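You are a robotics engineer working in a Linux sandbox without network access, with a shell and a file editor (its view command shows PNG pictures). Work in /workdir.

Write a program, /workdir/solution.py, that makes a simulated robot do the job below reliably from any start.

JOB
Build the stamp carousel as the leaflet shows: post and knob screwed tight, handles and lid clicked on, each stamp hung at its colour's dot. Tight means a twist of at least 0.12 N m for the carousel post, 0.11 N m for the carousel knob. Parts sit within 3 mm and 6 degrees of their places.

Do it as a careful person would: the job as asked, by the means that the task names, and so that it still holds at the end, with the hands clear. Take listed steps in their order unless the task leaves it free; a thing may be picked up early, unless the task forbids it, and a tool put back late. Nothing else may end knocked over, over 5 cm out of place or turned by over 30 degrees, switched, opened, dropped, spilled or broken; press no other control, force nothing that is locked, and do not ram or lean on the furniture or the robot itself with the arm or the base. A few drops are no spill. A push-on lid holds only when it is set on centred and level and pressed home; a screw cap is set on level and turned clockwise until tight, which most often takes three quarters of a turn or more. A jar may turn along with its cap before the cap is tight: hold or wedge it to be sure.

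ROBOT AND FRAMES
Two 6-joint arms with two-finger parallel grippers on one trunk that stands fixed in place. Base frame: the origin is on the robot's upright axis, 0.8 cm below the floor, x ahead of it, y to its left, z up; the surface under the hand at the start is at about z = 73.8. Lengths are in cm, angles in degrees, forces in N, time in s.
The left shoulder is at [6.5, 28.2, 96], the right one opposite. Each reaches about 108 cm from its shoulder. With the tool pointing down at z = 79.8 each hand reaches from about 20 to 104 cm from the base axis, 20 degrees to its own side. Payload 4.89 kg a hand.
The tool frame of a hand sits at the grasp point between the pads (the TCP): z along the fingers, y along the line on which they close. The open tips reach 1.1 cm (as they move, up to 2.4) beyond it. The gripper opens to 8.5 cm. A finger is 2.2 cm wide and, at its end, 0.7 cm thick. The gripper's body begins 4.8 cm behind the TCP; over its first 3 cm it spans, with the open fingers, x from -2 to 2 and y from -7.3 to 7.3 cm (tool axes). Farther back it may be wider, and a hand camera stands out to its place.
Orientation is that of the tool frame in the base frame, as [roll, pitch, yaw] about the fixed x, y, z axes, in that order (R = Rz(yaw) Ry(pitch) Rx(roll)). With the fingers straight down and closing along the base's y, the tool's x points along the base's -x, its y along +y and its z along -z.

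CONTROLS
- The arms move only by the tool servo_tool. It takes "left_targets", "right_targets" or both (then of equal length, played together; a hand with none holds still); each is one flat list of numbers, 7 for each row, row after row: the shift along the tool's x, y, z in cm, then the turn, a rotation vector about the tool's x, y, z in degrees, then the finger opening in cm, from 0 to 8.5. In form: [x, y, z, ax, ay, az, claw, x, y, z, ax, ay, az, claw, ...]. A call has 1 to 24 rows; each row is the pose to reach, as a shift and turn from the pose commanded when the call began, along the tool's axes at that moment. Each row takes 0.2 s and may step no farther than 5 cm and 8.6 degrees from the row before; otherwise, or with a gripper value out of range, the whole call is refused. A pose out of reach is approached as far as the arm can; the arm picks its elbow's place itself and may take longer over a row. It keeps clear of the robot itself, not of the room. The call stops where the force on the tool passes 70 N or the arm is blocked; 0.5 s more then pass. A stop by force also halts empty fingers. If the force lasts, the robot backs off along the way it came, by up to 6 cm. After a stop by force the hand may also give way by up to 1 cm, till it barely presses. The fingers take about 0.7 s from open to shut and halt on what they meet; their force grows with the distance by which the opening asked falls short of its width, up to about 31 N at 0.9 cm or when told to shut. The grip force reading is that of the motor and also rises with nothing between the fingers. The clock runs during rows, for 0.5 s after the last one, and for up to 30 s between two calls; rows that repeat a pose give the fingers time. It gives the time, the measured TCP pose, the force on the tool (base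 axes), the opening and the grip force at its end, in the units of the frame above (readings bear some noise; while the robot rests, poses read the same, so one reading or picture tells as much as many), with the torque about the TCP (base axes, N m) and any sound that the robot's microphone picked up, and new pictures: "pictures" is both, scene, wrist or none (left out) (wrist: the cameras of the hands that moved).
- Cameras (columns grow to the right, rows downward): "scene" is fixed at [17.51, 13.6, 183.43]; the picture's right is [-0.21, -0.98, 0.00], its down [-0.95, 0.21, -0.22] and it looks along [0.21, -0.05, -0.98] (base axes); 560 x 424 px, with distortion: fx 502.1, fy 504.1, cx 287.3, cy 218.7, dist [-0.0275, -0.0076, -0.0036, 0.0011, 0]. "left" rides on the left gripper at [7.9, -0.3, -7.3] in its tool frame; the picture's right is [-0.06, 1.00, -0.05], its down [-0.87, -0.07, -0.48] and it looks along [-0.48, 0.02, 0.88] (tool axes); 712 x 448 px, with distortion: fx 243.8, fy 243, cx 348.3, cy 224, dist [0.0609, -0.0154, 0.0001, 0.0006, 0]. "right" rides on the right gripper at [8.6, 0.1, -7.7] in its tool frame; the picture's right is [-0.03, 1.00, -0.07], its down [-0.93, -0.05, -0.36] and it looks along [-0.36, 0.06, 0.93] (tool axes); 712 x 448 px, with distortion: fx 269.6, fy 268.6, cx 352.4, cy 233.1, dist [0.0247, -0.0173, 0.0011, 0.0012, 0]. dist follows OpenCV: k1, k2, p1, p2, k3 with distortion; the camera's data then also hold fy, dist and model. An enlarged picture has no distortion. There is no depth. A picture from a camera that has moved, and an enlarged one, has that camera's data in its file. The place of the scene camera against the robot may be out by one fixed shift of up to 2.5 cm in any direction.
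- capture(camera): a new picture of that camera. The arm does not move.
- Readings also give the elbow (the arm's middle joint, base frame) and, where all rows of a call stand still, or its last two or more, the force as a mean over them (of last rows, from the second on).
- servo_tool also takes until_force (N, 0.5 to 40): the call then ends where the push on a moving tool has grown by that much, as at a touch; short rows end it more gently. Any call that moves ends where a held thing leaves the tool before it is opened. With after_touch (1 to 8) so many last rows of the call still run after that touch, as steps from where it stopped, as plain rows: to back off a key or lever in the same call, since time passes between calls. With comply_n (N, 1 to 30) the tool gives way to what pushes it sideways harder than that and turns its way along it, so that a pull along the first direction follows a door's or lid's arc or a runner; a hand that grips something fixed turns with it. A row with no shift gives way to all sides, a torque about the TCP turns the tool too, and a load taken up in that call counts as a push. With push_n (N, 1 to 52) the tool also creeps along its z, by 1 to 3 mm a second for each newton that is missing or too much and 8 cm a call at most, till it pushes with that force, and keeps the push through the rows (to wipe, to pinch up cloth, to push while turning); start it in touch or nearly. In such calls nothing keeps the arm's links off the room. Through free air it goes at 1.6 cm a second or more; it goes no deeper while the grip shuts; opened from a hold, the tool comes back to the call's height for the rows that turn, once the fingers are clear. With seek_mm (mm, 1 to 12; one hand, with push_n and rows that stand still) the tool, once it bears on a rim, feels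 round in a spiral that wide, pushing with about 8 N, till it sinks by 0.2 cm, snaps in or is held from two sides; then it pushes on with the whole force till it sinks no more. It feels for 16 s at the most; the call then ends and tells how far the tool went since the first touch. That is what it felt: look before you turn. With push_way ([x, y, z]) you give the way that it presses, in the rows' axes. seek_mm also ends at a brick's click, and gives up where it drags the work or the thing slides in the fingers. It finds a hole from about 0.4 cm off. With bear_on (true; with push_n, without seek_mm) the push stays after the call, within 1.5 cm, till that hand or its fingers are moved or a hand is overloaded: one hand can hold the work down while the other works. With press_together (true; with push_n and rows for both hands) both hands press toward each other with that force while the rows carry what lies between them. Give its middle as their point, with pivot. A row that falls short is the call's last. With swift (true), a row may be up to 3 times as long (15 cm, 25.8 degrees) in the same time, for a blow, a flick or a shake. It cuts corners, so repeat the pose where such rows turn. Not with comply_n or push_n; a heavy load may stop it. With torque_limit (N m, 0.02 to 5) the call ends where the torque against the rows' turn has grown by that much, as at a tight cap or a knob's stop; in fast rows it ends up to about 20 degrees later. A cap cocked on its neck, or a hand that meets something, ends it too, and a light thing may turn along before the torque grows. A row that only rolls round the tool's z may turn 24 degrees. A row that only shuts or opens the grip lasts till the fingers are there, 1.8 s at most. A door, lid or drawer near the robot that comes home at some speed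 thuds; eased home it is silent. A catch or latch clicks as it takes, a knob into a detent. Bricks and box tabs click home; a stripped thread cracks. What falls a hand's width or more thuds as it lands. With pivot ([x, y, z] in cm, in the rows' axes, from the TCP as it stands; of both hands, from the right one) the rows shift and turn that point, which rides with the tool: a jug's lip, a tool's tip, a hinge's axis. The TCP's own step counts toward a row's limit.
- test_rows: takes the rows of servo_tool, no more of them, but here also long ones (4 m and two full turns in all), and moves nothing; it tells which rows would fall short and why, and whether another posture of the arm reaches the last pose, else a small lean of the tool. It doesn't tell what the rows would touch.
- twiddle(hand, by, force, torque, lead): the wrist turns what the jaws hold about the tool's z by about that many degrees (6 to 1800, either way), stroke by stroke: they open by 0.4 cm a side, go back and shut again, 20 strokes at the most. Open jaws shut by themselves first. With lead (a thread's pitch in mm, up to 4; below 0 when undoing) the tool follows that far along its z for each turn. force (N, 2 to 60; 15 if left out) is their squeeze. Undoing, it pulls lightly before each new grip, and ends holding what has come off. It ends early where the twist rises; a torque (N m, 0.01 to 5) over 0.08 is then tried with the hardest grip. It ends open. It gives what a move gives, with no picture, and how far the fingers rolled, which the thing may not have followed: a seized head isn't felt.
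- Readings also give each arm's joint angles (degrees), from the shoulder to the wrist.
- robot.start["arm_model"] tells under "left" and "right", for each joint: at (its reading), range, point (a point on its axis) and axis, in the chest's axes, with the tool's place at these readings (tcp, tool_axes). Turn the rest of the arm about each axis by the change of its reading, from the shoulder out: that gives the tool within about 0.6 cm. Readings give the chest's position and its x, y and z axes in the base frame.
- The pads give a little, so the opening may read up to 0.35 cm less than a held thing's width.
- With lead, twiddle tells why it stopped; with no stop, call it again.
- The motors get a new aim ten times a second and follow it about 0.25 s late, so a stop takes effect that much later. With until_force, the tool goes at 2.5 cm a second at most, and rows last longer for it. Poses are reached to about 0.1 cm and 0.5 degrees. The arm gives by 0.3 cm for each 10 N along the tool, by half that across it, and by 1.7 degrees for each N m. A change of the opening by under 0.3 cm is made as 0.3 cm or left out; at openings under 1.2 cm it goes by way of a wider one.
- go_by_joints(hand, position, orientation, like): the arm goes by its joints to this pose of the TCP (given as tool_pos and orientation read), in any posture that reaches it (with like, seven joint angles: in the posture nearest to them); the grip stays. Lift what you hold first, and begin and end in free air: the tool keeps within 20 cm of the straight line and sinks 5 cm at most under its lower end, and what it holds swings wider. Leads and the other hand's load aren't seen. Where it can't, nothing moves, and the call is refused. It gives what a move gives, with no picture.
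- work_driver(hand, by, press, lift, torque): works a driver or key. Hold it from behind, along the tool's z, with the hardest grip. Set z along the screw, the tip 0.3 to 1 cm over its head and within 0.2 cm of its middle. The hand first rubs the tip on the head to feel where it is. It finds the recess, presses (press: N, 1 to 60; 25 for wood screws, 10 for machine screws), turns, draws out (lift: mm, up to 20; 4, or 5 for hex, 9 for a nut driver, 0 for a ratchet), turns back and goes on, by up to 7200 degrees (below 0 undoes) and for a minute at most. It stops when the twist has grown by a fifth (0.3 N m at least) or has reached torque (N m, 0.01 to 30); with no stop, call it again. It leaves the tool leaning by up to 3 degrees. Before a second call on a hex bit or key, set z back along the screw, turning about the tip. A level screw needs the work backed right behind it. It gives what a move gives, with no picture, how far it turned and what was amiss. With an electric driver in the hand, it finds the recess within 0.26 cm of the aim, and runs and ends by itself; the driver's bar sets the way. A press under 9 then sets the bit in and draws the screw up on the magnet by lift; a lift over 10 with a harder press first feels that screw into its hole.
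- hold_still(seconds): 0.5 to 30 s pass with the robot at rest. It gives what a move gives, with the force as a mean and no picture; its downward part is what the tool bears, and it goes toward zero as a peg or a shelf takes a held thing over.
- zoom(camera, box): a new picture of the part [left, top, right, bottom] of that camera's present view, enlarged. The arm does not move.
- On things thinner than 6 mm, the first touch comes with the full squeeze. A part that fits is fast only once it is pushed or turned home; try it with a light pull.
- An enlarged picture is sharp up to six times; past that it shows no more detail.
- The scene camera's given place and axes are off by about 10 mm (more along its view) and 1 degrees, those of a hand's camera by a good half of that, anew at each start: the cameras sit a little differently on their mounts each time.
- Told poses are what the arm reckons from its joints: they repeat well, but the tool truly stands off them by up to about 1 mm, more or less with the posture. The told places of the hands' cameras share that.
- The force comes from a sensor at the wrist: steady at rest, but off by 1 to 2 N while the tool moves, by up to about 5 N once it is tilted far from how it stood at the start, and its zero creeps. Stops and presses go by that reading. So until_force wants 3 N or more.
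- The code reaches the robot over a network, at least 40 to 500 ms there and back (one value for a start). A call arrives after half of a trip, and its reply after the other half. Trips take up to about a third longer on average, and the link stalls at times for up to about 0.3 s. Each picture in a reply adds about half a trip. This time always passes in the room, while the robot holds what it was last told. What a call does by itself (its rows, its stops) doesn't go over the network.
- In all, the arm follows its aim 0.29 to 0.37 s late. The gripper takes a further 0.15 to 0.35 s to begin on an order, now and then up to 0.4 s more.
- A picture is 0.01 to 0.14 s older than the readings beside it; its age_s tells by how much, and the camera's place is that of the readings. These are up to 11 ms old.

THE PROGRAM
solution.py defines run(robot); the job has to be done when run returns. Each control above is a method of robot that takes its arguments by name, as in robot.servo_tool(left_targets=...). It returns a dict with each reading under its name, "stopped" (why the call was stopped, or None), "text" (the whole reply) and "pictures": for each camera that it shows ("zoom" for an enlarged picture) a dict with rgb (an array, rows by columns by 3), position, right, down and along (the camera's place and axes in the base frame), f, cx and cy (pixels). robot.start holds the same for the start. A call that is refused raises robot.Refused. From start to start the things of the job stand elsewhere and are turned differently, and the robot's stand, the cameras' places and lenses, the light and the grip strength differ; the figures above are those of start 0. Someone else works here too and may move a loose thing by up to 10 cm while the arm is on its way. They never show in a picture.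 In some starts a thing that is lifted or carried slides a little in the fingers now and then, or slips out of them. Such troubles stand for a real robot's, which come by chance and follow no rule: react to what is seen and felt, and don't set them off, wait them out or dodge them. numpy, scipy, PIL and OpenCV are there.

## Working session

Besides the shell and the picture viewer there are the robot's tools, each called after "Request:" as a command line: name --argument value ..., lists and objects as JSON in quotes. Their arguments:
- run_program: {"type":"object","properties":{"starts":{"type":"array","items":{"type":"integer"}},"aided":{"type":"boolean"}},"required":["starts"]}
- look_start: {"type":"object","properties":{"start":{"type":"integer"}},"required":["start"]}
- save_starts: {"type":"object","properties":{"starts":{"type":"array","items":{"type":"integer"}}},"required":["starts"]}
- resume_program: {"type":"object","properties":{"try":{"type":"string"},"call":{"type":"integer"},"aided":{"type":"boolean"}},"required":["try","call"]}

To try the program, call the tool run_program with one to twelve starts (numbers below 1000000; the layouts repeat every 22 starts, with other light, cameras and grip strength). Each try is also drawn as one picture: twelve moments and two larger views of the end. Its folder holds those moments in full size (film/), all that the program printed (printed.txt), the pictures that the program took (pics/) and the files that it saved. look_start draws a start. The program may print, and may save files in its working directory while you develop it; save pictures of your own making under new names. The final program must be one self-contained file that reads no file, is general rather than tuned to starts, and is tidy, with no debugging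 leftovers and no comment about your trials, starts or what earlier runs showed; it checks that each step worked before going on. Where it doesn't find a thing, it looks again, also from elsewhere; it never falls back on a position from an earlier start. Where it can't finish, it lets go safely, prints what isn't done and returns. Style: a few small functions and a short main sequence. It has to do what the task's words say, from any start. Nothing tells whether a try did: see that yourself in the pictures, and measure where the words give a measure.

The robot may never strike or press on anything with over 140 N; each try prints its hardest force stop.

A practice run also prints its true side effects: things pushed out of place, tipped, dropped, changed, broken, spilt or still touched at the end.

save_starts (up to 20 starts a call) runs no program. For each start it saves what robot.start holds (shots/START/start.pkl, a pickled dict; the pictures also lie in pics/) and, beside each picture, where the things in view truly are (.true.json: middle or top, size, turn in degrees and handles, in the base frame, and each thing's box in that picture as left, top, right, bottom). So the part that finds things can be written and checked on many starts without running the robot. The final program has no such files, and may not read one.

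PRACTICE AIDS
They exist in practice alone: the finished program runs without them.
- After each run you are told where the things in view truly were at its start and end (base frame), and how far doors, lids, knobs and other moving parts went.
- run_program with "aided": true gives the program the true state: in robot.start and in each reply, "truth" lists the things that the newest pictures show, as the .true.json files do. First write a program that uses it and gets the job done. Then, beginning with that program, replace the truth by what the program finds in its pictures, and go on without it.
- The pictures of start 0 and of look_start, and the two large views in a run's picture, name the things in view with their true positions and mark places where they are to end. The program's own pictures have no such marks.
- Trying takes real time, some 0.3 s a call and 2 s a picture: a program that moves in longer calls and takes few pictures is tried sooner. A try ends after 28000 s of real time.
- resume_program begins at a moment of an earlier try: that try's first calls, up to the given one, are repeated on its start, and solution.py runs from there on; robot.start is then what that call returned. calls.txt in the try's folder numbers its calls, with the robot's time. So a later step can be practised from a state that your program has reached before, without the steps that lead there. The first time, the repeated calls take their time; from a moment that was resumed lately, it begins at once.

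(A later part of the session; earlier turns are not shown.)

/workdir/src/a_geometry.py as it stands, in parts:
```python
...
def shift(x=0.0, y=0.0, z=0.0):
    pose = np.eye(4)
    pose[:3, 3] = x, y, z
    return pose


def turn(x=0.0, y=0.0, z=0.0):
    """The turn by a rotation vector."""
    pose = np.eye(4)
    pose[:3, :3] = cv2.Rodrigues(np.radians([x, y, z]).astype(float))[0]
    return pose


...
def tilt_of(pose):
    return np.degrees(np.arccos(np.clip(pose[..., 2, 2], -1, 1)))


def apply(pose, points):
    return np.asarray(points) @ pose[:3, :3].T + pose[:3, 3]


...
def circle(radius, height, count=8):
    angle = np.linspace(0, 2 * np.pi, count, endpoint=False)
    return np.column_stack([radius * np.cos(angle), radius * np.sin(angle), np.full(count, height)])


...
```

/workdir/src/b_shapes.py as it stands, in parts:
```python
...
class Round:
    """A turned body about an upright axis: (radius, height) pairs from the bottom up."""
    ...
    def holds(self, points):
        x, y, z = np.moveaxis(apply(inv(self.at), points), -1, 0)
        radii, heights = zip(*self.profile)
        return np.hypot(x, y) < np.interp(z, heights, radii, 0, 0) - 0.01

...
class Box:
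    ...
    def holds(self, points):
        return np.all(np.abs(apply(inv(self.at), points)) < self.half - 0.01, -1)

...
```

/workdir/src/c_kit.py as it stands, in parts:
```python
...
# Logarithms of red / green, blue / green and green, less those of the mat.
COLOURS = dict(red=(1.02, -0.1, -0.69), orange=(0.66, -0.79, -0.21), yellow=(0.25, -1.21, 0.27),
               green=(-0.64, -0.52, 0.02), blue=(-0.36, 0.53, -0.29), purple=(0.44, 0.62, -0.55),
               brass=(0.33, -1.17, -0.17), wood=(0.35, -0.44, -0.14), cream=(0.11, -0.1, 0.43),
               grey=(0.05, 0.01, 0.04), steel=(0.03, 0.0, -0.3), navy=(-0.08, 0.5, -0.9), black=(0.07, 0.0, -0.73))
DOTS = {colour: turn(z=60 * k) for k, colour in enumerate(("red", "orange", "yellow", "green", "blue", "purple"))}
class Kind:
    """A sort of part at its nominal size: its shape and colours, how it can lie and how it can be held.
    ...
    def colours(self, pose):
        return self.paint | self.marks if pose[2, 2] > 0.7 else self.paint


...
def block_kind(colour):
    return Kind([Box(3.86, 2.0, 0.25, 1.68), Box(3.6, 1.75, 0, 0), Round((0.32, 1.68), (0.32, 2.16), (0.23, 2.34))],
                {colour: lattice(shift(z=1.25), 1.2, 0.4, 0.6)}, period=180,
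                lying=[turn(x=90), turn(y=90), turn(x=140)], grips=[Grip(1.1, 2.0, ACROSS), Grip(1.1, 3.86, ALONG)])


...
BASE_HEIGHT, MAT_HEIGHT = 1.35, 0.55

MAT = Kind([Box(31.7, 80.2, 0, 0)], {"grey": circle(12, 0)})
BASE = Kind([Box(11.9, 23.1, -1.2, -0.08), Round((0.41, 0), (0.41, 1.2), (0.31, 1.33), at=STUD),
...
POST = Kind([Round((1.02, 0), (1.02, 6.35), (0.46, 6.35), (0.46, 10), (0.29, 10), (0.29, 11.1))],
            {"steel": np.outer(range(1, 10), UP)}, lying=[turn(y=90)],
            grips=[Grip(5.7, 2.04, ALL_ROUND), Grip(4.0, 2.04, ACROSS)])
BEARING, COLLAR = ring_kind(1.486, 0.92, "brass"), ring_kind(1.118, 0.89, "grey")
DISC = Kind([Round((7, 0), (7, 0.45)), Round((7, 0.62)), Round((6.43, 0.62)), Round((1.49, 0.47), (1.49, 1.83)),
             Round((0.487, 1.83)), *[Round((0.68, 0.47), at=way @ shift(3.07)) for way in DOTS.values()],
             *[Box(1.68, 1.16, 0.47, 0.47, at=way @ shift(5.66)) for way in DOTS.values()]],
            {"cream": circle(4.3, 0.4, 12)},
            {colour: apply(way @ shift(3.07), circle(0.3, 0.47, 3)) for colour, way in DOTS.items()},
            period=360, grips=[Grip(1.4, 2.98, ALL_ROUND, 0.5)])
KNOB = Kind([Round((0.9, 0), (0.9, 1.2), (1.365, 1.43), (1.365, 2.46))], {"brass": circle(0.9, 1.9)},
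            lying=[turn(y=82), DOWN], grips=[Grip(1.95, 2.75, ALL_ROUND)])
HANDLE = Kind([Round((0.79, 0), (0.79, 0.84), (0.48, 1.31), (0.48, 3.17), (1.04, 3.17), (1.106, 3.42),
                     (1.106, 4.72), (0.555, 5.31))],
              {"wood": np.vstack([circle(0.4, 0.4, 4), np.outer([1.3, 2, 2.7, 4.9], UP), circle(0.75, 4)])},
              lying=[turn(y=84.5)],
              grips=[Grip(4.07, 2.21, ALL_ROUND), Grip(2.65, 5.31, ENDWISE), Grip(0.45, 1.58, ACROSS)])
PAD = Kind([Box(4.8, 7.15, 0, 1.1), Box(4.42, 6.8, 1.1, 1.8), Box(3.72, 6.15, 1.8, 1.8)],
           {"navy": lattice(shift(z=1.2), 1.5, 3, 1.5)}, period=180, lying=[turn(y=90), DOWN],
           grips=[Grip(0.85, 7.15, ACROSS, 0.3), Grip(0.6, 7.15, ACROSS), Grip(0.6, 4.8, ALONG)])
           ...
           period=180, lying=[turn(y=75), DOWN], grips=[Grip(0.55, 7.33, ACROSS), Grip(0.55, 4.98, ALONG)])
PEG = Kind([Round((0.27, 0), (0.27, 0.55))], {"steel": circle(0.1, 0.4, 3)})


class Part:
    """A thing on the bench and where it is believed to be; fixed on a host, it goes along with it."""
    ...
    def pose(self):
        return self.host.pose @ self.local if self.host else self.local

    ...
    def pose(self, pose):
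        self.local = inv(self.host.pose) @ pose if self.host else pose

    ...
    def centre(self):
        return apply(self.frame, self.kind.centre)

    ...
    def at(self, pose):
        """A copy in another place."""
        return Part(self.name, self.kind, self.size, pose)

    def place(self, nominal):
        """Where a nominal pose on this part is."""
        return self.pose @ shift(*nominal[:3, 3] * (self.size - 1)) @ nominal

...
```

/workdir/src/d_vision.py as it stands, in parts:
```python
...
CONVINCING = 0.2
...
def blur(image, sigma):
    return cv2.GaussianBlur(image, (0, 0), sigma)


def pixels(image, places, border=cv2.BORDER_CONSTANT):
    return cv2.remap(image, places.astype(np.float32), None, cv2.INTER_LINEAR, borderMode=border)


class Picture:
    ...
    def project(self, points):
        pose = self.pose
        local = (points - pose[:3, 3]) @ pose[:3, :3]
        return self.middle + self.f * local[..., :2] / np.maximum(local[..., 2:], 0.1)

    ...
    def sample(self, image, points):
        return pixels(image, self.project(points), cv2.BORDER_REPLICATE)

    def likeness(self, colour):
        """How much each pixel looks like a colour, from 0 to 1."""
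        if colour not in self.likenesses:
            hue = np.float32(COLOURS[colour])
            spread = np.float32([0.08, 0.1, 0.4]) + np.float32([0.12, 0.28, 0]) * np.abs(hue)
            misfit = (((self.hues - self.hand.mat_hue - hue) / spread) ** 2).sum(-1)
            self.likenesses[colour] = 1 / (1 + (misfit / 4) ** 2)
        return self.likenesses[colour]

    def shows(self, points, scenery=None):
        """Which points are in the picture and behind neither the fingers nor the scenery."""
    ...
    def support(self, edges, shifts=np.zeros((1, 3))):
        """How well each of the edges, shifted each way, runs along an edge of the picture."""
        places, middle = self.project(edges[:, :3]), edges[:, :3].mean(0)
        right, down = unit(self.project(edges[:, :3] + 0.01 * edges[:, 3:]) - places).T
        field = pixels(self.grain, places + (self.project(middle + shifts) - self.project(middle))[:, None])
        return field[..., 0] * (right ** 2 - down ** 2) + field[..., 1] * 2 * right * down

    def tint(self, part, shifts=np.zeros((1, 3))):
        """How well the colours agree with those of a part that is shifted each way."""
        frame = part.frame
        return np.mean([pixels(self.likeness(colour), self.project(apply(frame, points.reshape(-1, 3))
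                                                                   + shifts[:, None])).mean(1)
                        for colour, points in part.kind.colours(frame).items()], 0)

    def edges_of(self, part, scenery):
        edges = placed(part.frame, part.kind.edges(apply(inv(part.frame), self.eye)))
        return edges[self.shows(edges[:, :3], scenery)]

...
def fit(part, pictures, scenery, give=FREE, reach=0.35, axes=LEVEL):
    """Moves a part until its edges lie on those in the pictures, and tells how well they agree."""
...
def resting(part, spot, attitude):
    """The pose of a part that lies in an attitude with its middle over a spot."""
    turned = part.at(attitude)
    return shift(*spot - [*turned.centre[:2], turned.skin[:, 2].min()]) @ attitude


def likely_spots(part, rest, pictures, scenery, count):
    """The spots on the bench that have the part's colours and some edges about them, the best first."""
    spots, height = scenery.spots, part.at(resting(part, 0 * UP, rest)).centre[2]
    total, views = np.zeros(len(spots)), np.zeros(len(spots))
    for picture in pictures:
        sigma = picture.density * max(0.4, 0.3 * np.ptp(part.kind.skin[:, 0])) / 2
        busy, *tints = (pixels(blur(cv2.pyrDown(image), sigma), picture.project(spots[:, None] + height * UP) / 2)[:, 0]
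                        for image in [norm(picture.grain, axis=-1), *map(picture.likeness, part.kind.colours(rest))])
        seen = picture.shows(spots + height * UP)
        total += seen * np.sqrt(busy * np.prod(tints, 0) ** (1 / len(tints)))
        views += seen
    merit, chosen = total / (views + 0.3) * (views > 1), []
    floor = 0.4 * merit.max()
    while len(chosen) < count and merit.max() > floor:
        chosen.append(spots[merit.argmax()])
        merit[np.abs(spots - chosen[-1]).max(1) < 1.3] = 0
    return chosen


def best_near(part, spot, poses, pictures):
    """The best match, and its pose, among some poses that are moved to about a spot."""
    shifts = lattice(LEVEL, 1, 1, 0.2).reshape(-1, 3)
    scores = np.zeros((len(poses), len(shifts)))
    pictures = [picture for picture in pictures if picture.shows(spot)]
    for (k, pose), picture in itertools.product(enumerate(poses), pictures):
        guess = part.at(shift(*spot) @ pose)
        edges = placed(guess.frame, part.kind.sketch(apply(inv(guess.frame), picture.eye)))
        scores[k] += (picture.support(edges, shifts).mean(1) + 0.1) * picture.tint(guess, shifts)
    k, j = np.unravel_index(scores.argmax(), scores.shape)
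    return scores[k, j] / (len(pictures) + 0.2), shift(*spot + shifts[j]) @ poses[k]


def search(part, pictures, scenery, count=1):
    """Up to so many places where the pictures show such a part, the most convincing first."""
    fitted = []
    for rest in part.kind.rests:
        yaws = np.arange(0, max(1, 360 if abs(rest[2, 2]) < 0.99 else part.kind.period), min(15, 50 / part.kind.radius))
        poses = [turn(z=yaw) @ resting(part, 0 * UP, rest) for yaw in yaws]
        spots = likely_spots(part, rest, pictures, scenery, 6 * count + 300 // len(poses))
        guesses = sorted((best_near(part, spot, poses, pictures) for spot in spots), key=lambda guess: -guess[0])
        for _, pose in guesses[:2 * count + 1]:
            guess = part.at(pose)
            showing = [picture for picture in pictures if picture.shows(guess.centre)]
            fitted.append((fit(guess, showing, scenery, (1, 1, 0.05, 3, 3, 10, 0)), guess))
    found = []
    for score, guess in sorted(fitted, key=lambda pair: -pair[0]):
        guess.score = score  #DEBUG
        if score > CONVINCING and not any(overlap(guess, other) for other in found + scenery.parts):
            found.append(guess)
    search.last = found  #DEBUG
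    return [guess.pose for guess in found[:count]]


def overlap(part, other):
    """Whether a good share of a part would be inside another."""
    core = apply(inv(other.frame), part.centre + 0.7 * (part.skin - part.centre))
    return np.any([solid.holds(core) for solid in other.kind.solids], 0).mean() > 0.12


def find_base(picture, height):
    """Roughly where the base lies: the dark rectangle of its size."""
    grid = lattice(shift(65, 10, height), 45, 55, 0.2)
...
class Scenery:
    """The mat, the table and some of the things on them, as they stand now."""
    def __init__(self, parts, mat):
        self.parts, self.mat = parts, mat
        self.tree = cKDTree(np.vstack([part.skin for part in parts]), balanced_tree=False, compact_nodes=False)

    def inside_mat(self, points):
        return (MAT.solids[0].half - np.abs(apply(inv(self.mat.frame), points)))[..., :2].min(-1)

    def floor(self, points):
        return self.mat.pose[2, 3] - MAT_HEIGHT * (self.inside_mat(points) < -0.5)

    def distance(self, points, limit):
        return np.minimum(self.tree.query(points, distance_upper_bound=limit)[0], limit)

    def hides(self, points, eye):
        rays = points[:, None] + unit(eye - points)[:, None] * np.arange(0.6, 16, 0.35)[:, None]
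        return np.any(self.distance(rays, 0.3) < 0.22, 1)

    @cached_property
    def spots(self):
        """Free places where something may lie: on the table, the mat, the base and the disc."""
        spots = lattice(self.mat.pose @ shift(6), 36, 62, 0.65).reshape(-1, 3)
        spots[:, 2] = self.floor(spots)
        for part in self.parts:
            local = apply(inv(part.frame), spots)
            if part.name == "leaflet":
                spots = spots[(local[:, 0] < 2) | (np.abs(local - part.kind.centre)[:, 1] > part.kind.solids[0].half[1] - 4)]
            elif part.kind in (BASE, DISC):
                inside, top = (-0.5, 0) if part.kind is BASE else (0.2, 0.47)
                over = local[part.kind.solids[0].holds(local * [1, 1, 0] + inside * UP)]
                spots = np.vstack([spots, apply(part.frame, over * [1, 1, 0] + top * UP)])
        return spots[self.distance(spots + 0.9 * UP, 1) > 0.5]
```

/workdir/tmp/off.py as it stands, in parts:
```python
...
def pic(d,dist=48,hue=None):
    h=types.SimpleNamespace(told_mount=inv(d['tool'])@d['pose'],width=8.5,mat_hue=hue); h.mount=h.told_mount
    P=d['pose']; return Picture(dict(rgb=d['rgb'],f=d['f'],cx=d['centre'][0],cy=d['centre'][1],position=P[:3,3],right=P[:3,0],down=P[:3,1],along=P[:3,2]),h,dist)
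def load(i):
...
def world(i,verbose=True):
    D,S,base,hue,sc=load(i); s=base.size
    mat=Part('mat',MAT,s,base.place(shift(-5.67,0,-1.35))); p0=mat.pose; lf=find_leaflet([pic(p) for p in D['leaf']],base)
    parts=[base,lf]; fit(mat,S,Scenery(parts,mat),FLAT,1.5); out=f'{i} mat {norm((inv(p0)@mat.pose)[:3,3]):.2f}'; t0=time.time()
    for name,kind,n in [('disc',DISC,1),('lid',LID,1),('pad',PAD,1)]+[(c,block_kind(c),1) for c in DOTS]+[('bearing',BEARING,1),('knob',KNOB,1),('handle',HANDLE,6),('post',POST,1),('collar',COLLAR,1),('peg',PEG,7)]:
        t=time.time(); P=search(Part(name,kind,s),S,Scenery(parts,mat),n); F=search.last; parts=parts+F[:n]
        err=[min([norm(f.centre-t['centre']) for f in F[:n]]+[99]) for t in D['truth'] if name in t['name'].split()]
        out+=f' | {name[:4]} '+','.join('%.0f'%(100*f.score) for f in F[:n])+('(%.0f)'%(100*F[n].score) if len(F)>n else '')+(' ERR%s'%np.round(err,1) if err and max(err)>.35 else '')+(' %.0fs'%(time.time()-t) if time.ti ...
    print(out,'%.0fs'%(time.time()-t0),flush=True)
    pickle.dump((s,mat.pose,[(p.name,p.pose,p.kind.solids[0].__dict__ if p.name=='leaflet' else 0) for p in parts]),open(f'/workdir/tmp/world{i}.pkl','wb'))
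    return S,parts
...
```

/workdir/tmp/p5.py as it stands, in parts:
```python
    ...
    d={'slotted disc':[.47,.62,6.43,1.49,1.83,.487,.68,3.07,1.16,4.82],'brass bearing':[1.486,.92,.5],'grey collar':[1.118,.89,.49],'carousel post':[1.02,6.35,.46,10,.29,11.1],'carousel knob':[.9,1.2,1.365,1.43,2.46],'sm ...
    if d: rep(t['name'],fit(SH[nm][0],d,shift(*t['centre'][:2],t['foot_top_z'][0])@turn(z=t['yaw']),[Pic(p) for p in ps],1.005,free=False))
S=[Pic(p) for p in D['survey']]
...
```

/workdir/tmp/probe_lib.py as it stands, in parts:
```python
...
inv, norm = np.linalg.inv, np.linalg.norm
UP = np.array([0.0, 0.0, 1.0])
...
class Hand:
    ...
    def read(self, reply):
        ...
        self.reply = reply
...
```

View /workdir/tmp/a.png

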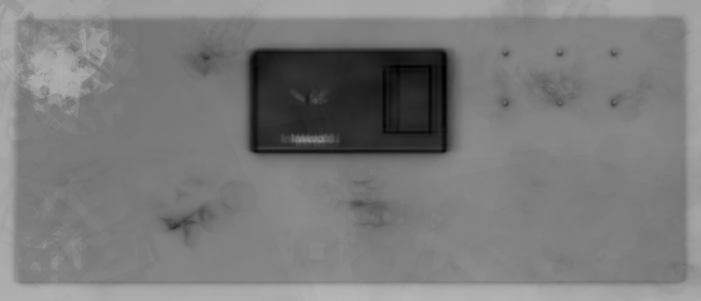

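```bash
cd /workdir && python3 - <<'E'
import re
def sub(f,a,b):
    s=open(f).read(); assert a in s,(f,a); open(f,'w').write(s.replace(a,b))
sub('src/c_kit.py','''MAT = Kind([Box(31.7, 80.2, 0, 0)], {"grey": circle(12, 0)})''','''MAT = Kind([Box(31.7, 80.2, 0, 0), *[Round((0.3, 0), (0.3, 0.55), at=shift(*peg)) for peg in
                                     [(11.2, 17.4), *itertools.product((5.7, 11.65), (-18.6, -25.1, -31.6))]]],
           {"grey": circle(12, 0)})''')
sub('src/c_kit.py','''PEG = Kind([Round((0.27, 0), (0.27, 0.55))], {"steel": circle(0.1, 0.4, 3)})
''','')
sub('src/d_vision.py','''        self.tree = cKDTree(np.vstack([part.skin for part in parts]), balanced_tree=False, compact_nodes=False)''','''        pegs = apply(mat.frame, MAT.skin[MAT.skin[:, 2] > 0.1])
        self.tree = cKDTree(np.vstack([pegs, *[part.skin for part in parts]]), balanced_tree=False)''')
s=open('src/d_vision.py').read()
a=s.index('def likely_spots'); b=s.index('def best_near')
s=s[:a]+'''def likely_spots(part, pictures, scenery, count):
    """The spots on the bench that have the colours of a part, lying as it does, and some edges about them."""
    places = scenery.spots[:, None] + part.centre[2] * UP
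    spreads = {colour: max(0.4, apply(part.frame, points)[..., :2].std())
               for colour, points in part.kind.colours(part.pose).items()}
    total, views = np.zeros((2, len(places), 1))
    for picture in pictures:
        def about(image, spread):
            return pixels(blur(cv2.pyrDown(image), spread * picture.density / 2), picture.project(places) / 2)
        tints = [about(picture.likeness(colour), spread) ** (1 / len(spreads)) for colour, spread in spreads.items()]
        busy = about(norm(picture.grain, axis=-1), max(spreads.values()))
        total += picture.shows(places) * np.sqrt(busy * np.prod(tints, 0))
        views += picture.shows(places)
    merit, chosen = np.ravel(total / (views + 0.3) * (views > 1)), []
    least = 0.4 * merit.max()
    while len(chosen) < count and merit.max() > least:
        chosen.append(scenery.spots[merit.argmax()])
        merit[np.abs(scenery.spots - chosen[-1]).max(1) < 1.2] = 0
    return chosen


'''+s[b:]
a=s.index('def search'); b=s.index('def overlap')
s=s[:a]+'''def search(part, pictures, scenery, count=1):
    """Up to so many places where the pictures show such a part, the most convincing first."""
    kind, fitted = part.kind, []
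    for rest in kind.rests:
        yaws = np.arange(0, max(1, 360 if abs(rest[2, 2]) < 0.99 else kind.period), min(15, 50 / kind.radius))
        poses = [turn(z=yaw) @ resting(part, 0 * UP, rest) for yaw in yaws]
        spots = likely_spots(part.at(poses[0]), pictures, scenery, 8 * count + 300 // len(poses))
        guesses = sorted((best_near(part, spot, poses, pictures) for spot in spots), key=lambda guess: -guess[0])
        for guess in itertools.islice(apart([guess for _, guess in guesses], scenery), count + 2):
            showing = [picture for picture in pictures if picture.shows(guess.centre)]
            fit(guess, showing, scenery, (1, 1, 0.02, 2, 2, 10, 0))
            score = fit(guess, showing, scenery, reach=0.2) * scenery.plausibility(guess)
            guess.score = score  #DEBUG
            fitted += [(score, guess)] * bool(score > CONVINCING)
    fitted.sort(key=lambda pair: -pair[0])
    search.last, search.all = list(apart([guess for _, guess in fitted], scenery)), fitted  #DEBUG
    return [guess.pose for guess in apart([guess for _, guess in fitted], scenery)][:count]


def apart(guesses, scenery):
    """Those guesses that take up the room neither of an earlier one nor of a known thing."""
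    taken = list(scenery.parts)
    for guess in guesses:
        if not any(overlap(guess, other) for other in taken):
            taken.append(guess)
            yield guess


'''+s[b:]
s=s.replace('''    core = apply(inv(other.frame), part.centre + 0.7 * (part.skin - part.centre))
    return np.any([solid.holds(core) for solid in other.kind.solids], 0).mean() > 0.12''','''    if norm(part.centre - other.centre) > part.kind.radius + other.kind.radius:
        return False
    core = apply(inv(other.frame), part.centre + 0.9 * (part.skin - part.centre))
    return np.any([solid.holds(core) for solid in other.kind.solids], 0).mean() > 0.15''')
s=s.replace('''    @cached_property
''','''    def plausibility(self, part):
        """1 for a part that stands on something; less if it is overturned, sunk into the floor or afloat."""
        skin = part.skin
        sunk = np.quantile(self.mat.pose[2, 3] - MAT_HEIGHT * (self.inside_mat(skin) < 0.3) - skin[:, 2], 0.99)
        afloat = min((skin[:, 2] - self.floor(skin)).min(), self.distance(skin, 1).min())
        return (1 if part.pose[2, 2] > 0.7 else 0.9) / (1 + (max(sunk, afloat, 0) / 0.5) ** 4)

    @cached_property
''')
s=s.replace("spots[(local[:, 0] < 2) |","spots[(local[:, 0] < 0) |")
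open('src/d_vision.py','w').write(s)
sub('tmp/off.py',",('peg',PEG,7)","")
sub('tmp/off.py',"+('(%.0f)'","+('/%.0f'%max([0]+[100*g.score for _,g in search.all if abs(tilt_of(g.pose)-tilt_of(F[0].pose))>30 and norm(g.centre-F[0].centre)<2]) if F else '')+(' t%.0f'%tilt_of(P[0]) if n==1 and P and tilt_of(P[0])>5 else '')+('(%.0f)'")
E
cat > tmp/sub.py <<'E'
def sub(f,a,b):
    f='/workdir/'+f; s=open(f).read(); assert s.count(a)==1,(f,s.count(a),a); open(f,'w').write(s.replace(a,b))
def between(f,a,b,new):
    f='/workdir/'+f; s=open(f).read(); i=s.index(a); j=s.index(b,i+1) if b else len(s); open(f,'w').write(s[:i]+new+s[j:])
E
export OMP_NUM_THREADS=1 OPENBLAS_NUM_THREADS=1; python3 tmp/off.py 0 1 2 3 4 5 & python3 tmp/off.py 6 7 8 9 10 11; wait
```

```text
Traceback (most recent call last):
  File "/workdir/tmp/off.py", line 39, in <module>
    S,parts=world(i); I=[draw(S[k],parts) for k in (0,2,4,5)]
            ~~~~~^^^
  File "/workdir/tmp/off.py", line 25, in world
    t=time.time(); P=search(Part(name,kind,s),S,Scenery(parts,mat),n); F=search.last; parts=parts+F[:n]
                     ~~~~~~^^^^^^^^^^^^^^^^^^^^^^^^^^^^^^^^^^^^^^^^^^
  File "<string>", line 481, in search
  File "<string>", line 496, in apart
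  File "<string>", line 496, in <genexpr>
  File "<string>", line 503, in overlap
AttributeError: 'numpy.ndarray' object has no attribute 'centre'
Traceback (most recent call last):
  File "/workdir/tmp/off.py", line 39, in <module>
    S,parts=world(i); I=[draw(S[k],parts) for k in (0,2,4,5)]
            ~~~~~^^^
  File "/workdir/tmp/off.py", line 25, in world
    t=time.time(); P=search(Part(name,kind,s),S,Scenery(parts,mat),n); F=search.last; parts=parts+F[:n]
                     ~~~~~~^^^^^^^^^^^^^^^^^^^^^^^^^^^^^^^^^^^^^^^^^^
  File "<string>", line 481, in search
  File "<string>", line 496, in apart
  File "<string>", line 496, in <genexpr>
  File "<string>", line 503, in overlap
AttributeError: 'numpy.ndarray' object has no attribute 'centre'
```

```bash
cd /workdir && PYTHONPATH=tmp python3 - <<'E'
from sub import *
sub('src/d_vision.py',"shift(*spot + shifts[j]) @ poses[k]","part.at(shift(*spot + shifts[j]) @ poses[k])")
E
export OMP_NUM_THREADS=1 OPENBLAS_NUM_THREADS=1; python3 tmp/off.py 0 1 2 3 4 5 & python3 tmp/off.py 6 7 8 9 10 11; wait
```

```text
6 mat 0.15 | disc  ERR[99] | lid 72/0(41) | pad 53/46 | red 53/29 | oran 57/28(10) | yell 64/43(20) | gree 57/42 t16(12) | blue 62/34 | purp 51/33 | bear 82/23(25) | knob 59/24(43) | hand 43,42,42,41,40,36/11(15) | post 40/0(24) | coll 60/0(23) 46s
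0 mat 0.15 | disc  ERR[99] | lid 84/0(39) | pad 58/18 | red 49/44 t164 | oran 39/15 t154(11) ERR[0.6] | yell 45/44(15) | gree 53/26(24) | blue 53/42(8) | purp 54/51 | bear 46/0(29) | knob 64/32(30) | hand 45,41,39,38,37,34/0(14) | post 42/0(19) | coll 72/0(31) 47s
7 mat 0.15 | disc  ERR[99] | lid 62/0(34) | pad 53/42(11) | red 21/14 | oran 54/28(10) | yell 57/34(15) | gree 48/29(9) | blue 50/40(9) | purp 54/30 | bear 87/26(29) | knob 65/27(49) | hand 45,42,39,37,36,31/0(16) | post 44/0(18) | coll 73/0(31) 46s
1 mat 0.09 | disc  ERR[99] | lid 77/0(33) | pad 57/12 | red 16/16 t154 ERR[0.6] | oran 49/41 | yell 56/35(16) | gree 46/45 t165 ERR[0.4] | blue 59/35(14) | purp 34/31 t13 ERR[0.5] | bear 70/21(28) | knob 66/26(26) | hand 47,44,42,41,38,36/10(12) | post 38/0(15) | coll 73/0(48) 48s
8 mat 0.19 | disc  ERR[99] | lid 72/0(34) | pad 51/0 | red 50/38 | oran 57/38(9) | yell 56/48 t6(14) | gree 53/42 t166(15) ERR[0.5] | blue 47/40(12) | purp 53/42(29) | bear 86/33(19) | knob 60/26(38) | hand 40,40,38,36,35,34/0(13) | post 38/0(20) | coll 63/0(46) 45s
2 mat 0.03 | disc  ERR[99] | lid 31/0 t173(18) | pad 54/39 | red 49/44 t166(13) ERR[0.4] | oran 55/39(10) | yell 57/35(18) | gree 38/34 t8(12) | blue 52/32(16) | purp 51/44 | bear 85/33(29) | knob 63/27(28) | hand 63,61,50,48,45,44/0(28) | post 40/0(28) | coll 75/0(37) 45s
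9 mat 0.03 | disc  ERR[99] | lid 71/0(28) | pad 59/12 | red 58/50 | oran 55/45 | yell 58/32(13) | gree 50/28 | blue 51/43(16) | purp 54/47 | bear 71/11(28) | knob 59/27(28) | hand 64,63,48,44,36,34/0(12) | post 42/0(21) | coll 64/0(23) 47s
3 mat 0.06 | disc  ERR[99] | lid 65/0(25) | pad 60/15(20) | red 46/40 | oran 50/33 t6(15) | yell 59/44(15) | gree 58/46 | blue 59/45(15) | purp 50/35 | bear 84/15(28) | knob 64/28(46) | hand 48,42,41,41,39,35/0(22) | post 42/0(19) | coll 70/21(30) 47s
10 mat 0.14 | disc  ERR[99] | lid 40/0 t68(39) | pad 33/21 t176(19) ERR[0.5] | red 25/22 t89 | oran 58/34 t5(10) | yell 51/48(17) | gree 34/30 t85(11) | blue 56/39(21) | purp 56/44 | bear 85/22(28) | knob 63/30(21) | hand 63,59,42,38,34,33/0(13) | post 39/0(21) | coll 77/0(29) 44s
4 mat 0.18 | disc  ERR[99] | lid 70/0(25) | pad 57/46(14) | red 40/37 t11 | oran 55/33 | yell 55/39 t6(17) | gree 55/47 | blue 54/40(11) | purp 53/33 | bear 88/14(28) | knob 69/29(49) | hand 62,45,43,42,40,39/0(16) | post 41/0(27) | coll 79/0(28) 45s
11 mat 0.09 | disc 60/0 | lid 75/0(23) | pad 42/14 | red 60/38 | oran 56/44(8) | yell 54/31(15) | gree 55/41 | blue 57/34(11) | purp 48/26(17) | bear 85/26(24) | knob 60/27(25) | hand 47,44,43,41,39,37/0(14) | post 37/0(24) | coll 72/0(40) 43s
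5 mat 0.15 | disc  ERR[99] | lid 68/0(35) | pad 54/0 | red 49/39 | oran 58/31(17) | yell 54/47(17) | gree 46/45 t166 ERR[0.4] | blue 61/43(13) | purp 47/40 t12 | bear 85/24(23) | knob 64/29(25) | hand 60,44,44,40,40,36/0(14) | post 34/0(21) | coll 71/0(36) 41s
```

```bash
cd /workdir && cat > tmp/dbg.py <<'E'
import sys; sys.path.insert(0,'tmp')
from off import *
K=dict(disc=DISC,pad=PAD,bearing=BEARING,knob=KNOB,post=POST,collar=COLLAR,**{c:block_kind(c) for c in DOTS})
R={};H={}
for i in range(12):
    D,S,base,hue,sc=load(i)
    for t in D['truth']:
        n=[k for k in K if k in t['name'].split()]
        if not n or t['tilt']>3: continue
        p=Part(n[0],K[n[0]],base.size,shift(*t['centre'][:2],t['foot_top_z'][0])@turn(z=t['yaw'])); P=[q for q in S if q.shows(p.centre)]
        fit(p,P,None,(1,1,.02,0,0,10,0)); z=p.pose[2,3]
        R.setdefault(n[0],[]).append('%d:%.0f*%.0f'%(i,100*np.mean([q.support(q.edges_of(p,None)).mean() for q in P]),100*np.mean([q.tint(p) for q in P])))
        for c,pts in (p.kind.paint|p.kind.marks).items(): H.setdefault((n[0],c),[]).append(np.median([np.median(q.sample(q.hues,apply(p.frame,pts.reshape(1,-1,3)))[0],0)-q.hand.mat_hue for q in P],0))
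for k,v in R.items(): print(k,' '.join(v))
for k,v in H.items(): print(k,np.mean(v,0),np.std(v,0),COLOURS[k[1]])
E
python3 tmp/dbg.py
```

```text
bearing 0:76*62 1:85*83 2:89*99 3:87*99 4:91*100 5:91*99 6:89*95 7:90*99 8:89*99 9:85*84 10:88*97 11:90*99
disc 0:63*89 1:63*98 2:62*97 3:58*92 4:62*90 5:62*84 6:66*85 7:64*81 8:65*91 9:62*100 10:63*97 11:61*99
collar 0:73*100 1:76*100 2:77*100 3:72*100 4:81*100 5:74*99 6:66*91 7:75*100 8:64*99 9:65*100 10:78*100 11:73*100
red 0:52*85 2:59*98 3:57*85 5:57*88 6:62*86 7:59*38 8:57*92 9:62*97 11:63*98
yellow 0:57*78 1:57*98 2:59*98 3:62*95 4:57*99 5:57*96 6:64*97 7:62*92 8:62*99 9:63*93 10:56*99 11:64*91
green 0:57*93 1:48*98 3:60*98 4:55*98 5:47*94 7:56*89 8:54*98 9:54*94 11:59*94
blue 0:61*91 1:61*95 2:58*97 3:58*97 4:57*94 5:62*97 6:65*98 7:60*83 8:51*95 9:61*86 10:57*97 11:62*93
purple 0:60*94 2:53*99 3:52*98 4:52*99 5:49*99 6:52*98 7:55*99 8:53*98 9:56*98 10:57*96 11:54*87
pad 0:67*87 1:64*88 2:70*82 3:67*91 4:69*83 5:66*82 6:65*87 7:63*83 8:65*79 9:69*86 10:68*82 11:67*87
post 0:49*87 1:38*98 2:41*98 3:46*96 4:43*99 5:41*90 6:44*94 7:49*95 8:46*85 9:45*98 10:45*88 11:41*93
knob 0:77*85 1:79*82 2:77*82 3:77*84 4:82*88 5:78*87 6:78*80 7:78*85 8:76*83 9:76*78 10:78*87 11:76*82
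orange 1:59*85 2:58*97 3:60*92 4:60*98 5:62*96 6:63*95 7:60*92 8:59*97 9:58*99 10:61*98 11:58*99
('bearing', 'brass') [ 0.34 -1.16 -0.16] [0.04 0.28 0.13] (0.33, -1.17, -0.17)
('disc', 'cream') [ 0.1  -0.1   0.48] [0.01 0.01 0.07] (0.11, -0.1, 0.43)
('disc', 'red') [ 1.09 -0.13 -0.68] [0.09 0.11 0.1 ] (1.02, -0.1, -0.69)
('disc', 'orange') [ 0.67 -0.9  -0.11] [0.06 0.12 0.06] (0.66, -0.79, -0.21)
('disc', 'yellow') [ 0.25 -1.38  0.38] [0.03 0.2  0.07] (0.25, -1.21, 0.27)
('disc', 'green') [-0.71 -0.6   0.11] [0.06 0.08 0.1 ] (-0.64, -0.52, 0.02)
('disc', 'blue') [-0.44  0.56 -0.22] [0.07 0.03 0.09] (-0.36, 0.53, -0.29)
('disc', 'purple') [ 0.46  0.64 -0.51] [0.02 0.05 0.08] (0.44, 0.62, -0.55)
('collar', 'grey') [0.05 0.02 0.08] [0.   0.01 0.07] (0.05, 0.01, 0.04)
('red', 'red') [ 1.03 -0.11 -0.55] [0.08 0.13 0.07] (1.02, -0.1, -0.69)
('yellow', 'yellow') [ 0.24 -1.22  0.4 ] [0.03 0.28 0.05] (0.25, -1.21, 0.27)
('green', 'green') [-0.63 -0.51  0.15] [0.08 0.05 0.05] (-0.64, -0.52, 0.02)
('blue', 'blue') [-0.35  0.53 -0.15] [0.07 0.03 0.08] (-0.36, 0.53, -0.29)
('purple', 'purple') [ 0.44  0.63 -0.39] [0.05 0.06 0.07] (0.44, 0.62, -0.55)
('pad', 'navy') [ 0.01  0.38 -0.85] [0.01 0.02 0.05] (-0.08, 0.5, -0.9)
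('post', 'steel') [ 0.02 -0.   -0.25] [0.01 0.01 0.07] (0.03, 0.0, -0.3)
('knob', 'brass') [ 0.31 -1.2  -0.14] [0.03 0.18 0.09] (0.33, -1.17, -0.17)
('orange', 'orange') [ 0.65 -0.79 -0.05] [0.04 0.18 0.06] (0.66, -0.79, -0.21)
```

```bash
cd /workdir && cat > tmp/dbg2.py <<'E'
import sys; sys.path.insert(0,'tmp')
from off import *
K=dict(disc=DISC,pad=PAD,bearing=BEARING,knob=KNOB,post=POST,collar=COLLAR,handle=HANDLE,**{c:block_kind(c) for c in DOTS})
I=[]
import off; off.CONVINCING=.05
for i,name in ((10,'red'),(10,'green'),(1,'red'),(5,'green'),(5,'handle'),(5,'post')):
    D,S,base,hue,sc=load(i); mat=Part('mat',MAT,base.size,base.place(shift(-5.67,0,-1.35)))
    t,ps=[c for c in D['close'] if name in c[0]['name'].split()][0]
    P=[pic(p,25,hue[p['side'][0]]) for p in ps]; p=Part(name,K[name],base.size); t0=time.time()
    p.pose=search(p,P,Scenery([base],mat))[0]; print(i,name,t['tilt'],[(round(tilt_of(g.pose)),round(100*g.score)) for _,g in search.all],p.centre-t['centre'],time.time()-t0)
    for q in P:
        im=np.ascontiguousarray(np.clip(q.rgb[...,::-1]*1.4,0,255).astype(np.uint8)); E=q.edges_of(p,None)
        for a,w in zip(q.project(E[:,:3]),q.support(E)[0]): cv2.circle(im,tuple(np.int32(a*16)),40,(0,255,0) if w>.55 else (0,255,255) if w>.2 else (255,0,255),-1,cv2.LINE_AA,4)
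        I.append(cv2.resize(im[:,132:580],(320,320),interpolation=cv2.INTER_AREA))
cv2.imwrite('tmp/a.png',np.vstack([np.hstack(I[k:k+4]) for k in (0,4,8)]))
E
PYTHONPATH=tmp python3 - <<'E'
from sub import *
sub('src/d_vision.py',"max(0.4, apply(part.frame, points)[..., :2].std())","max(0.4, 0.7 * norm(apply(part.frame, points)[..., :2], axis=-1).mean())")
sub('src/d_vision.py',"spread = np.float32([0.08, 0.1, 0.4]) + np.float32([0.12, 0.28, 0]) * np.abs(hue)","spread = np.float32([0.08 + 0.15 * abs(hue[0]), 0.1 + 0.12 * abs(hue[0]) + 0.35 * abs(hue[1]), 0.45])")
sub('src/c_kit.py','''red=(1.02, -0.1, -0.69), orange=(0.66, -0.79, -0.21), yellow=(0.25, -1.21, 0.27),
               green=(-0.64, -0.52, 0.02), blue=(-0.36, 0.53, -0.29), purple=(0.44, 0.62, -0.55),''','''red=(1.05, -0.11, -0.65), orange=(0.66, -0.82, -0.15), yellow=(0.25, -1.25, 0.3),
               green=(-0.66, -0.54, 0.05), blue=(-0.38, 0.54, -0.25), purple=(0.44, 0.63, -0.5),''')
sub('src/c_kit.py',"navy=(-0.08, 0.5, -0.9)","navy=(-0.04, 0.45, -0.9)")
E
python3 tmp/dbg2.py
```

```text
10 red 90 [(90, 37), (145, 23), (8, 20), (90, 14)] [-0.02 -0.01 -0.04] 1.3802857398986816
10 green 14 [(6, 43), (141, 30), (84, 18), (89, 17), (89, 7)] [ 0.03  0.01 -0.33] 1.466069221496582
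1 red 15 [(7, 44), (147, 31), (93, 22), (87, 13), (138, 8)] [ 0.01  0.02 -0.15] 1.2410519123077393
5 green 0 [(1, 56), (134, 28), (89, 27), (86, 19), (84, 18)] [ 0.   -0.07 -0.02] 1.1128509044647217
5 handle 75 [(76, 52), (6, 11), (4, 7), (85, 6)] [-0.03 -0.08 -0.  ] 1.0393271446228027
5 post 0 [(0, 42), (1, 15), (89, 14), (2, 13), (93, 10), (88, 8)] [-0.01 -0.03 -0.01] 1.125220537185669
```

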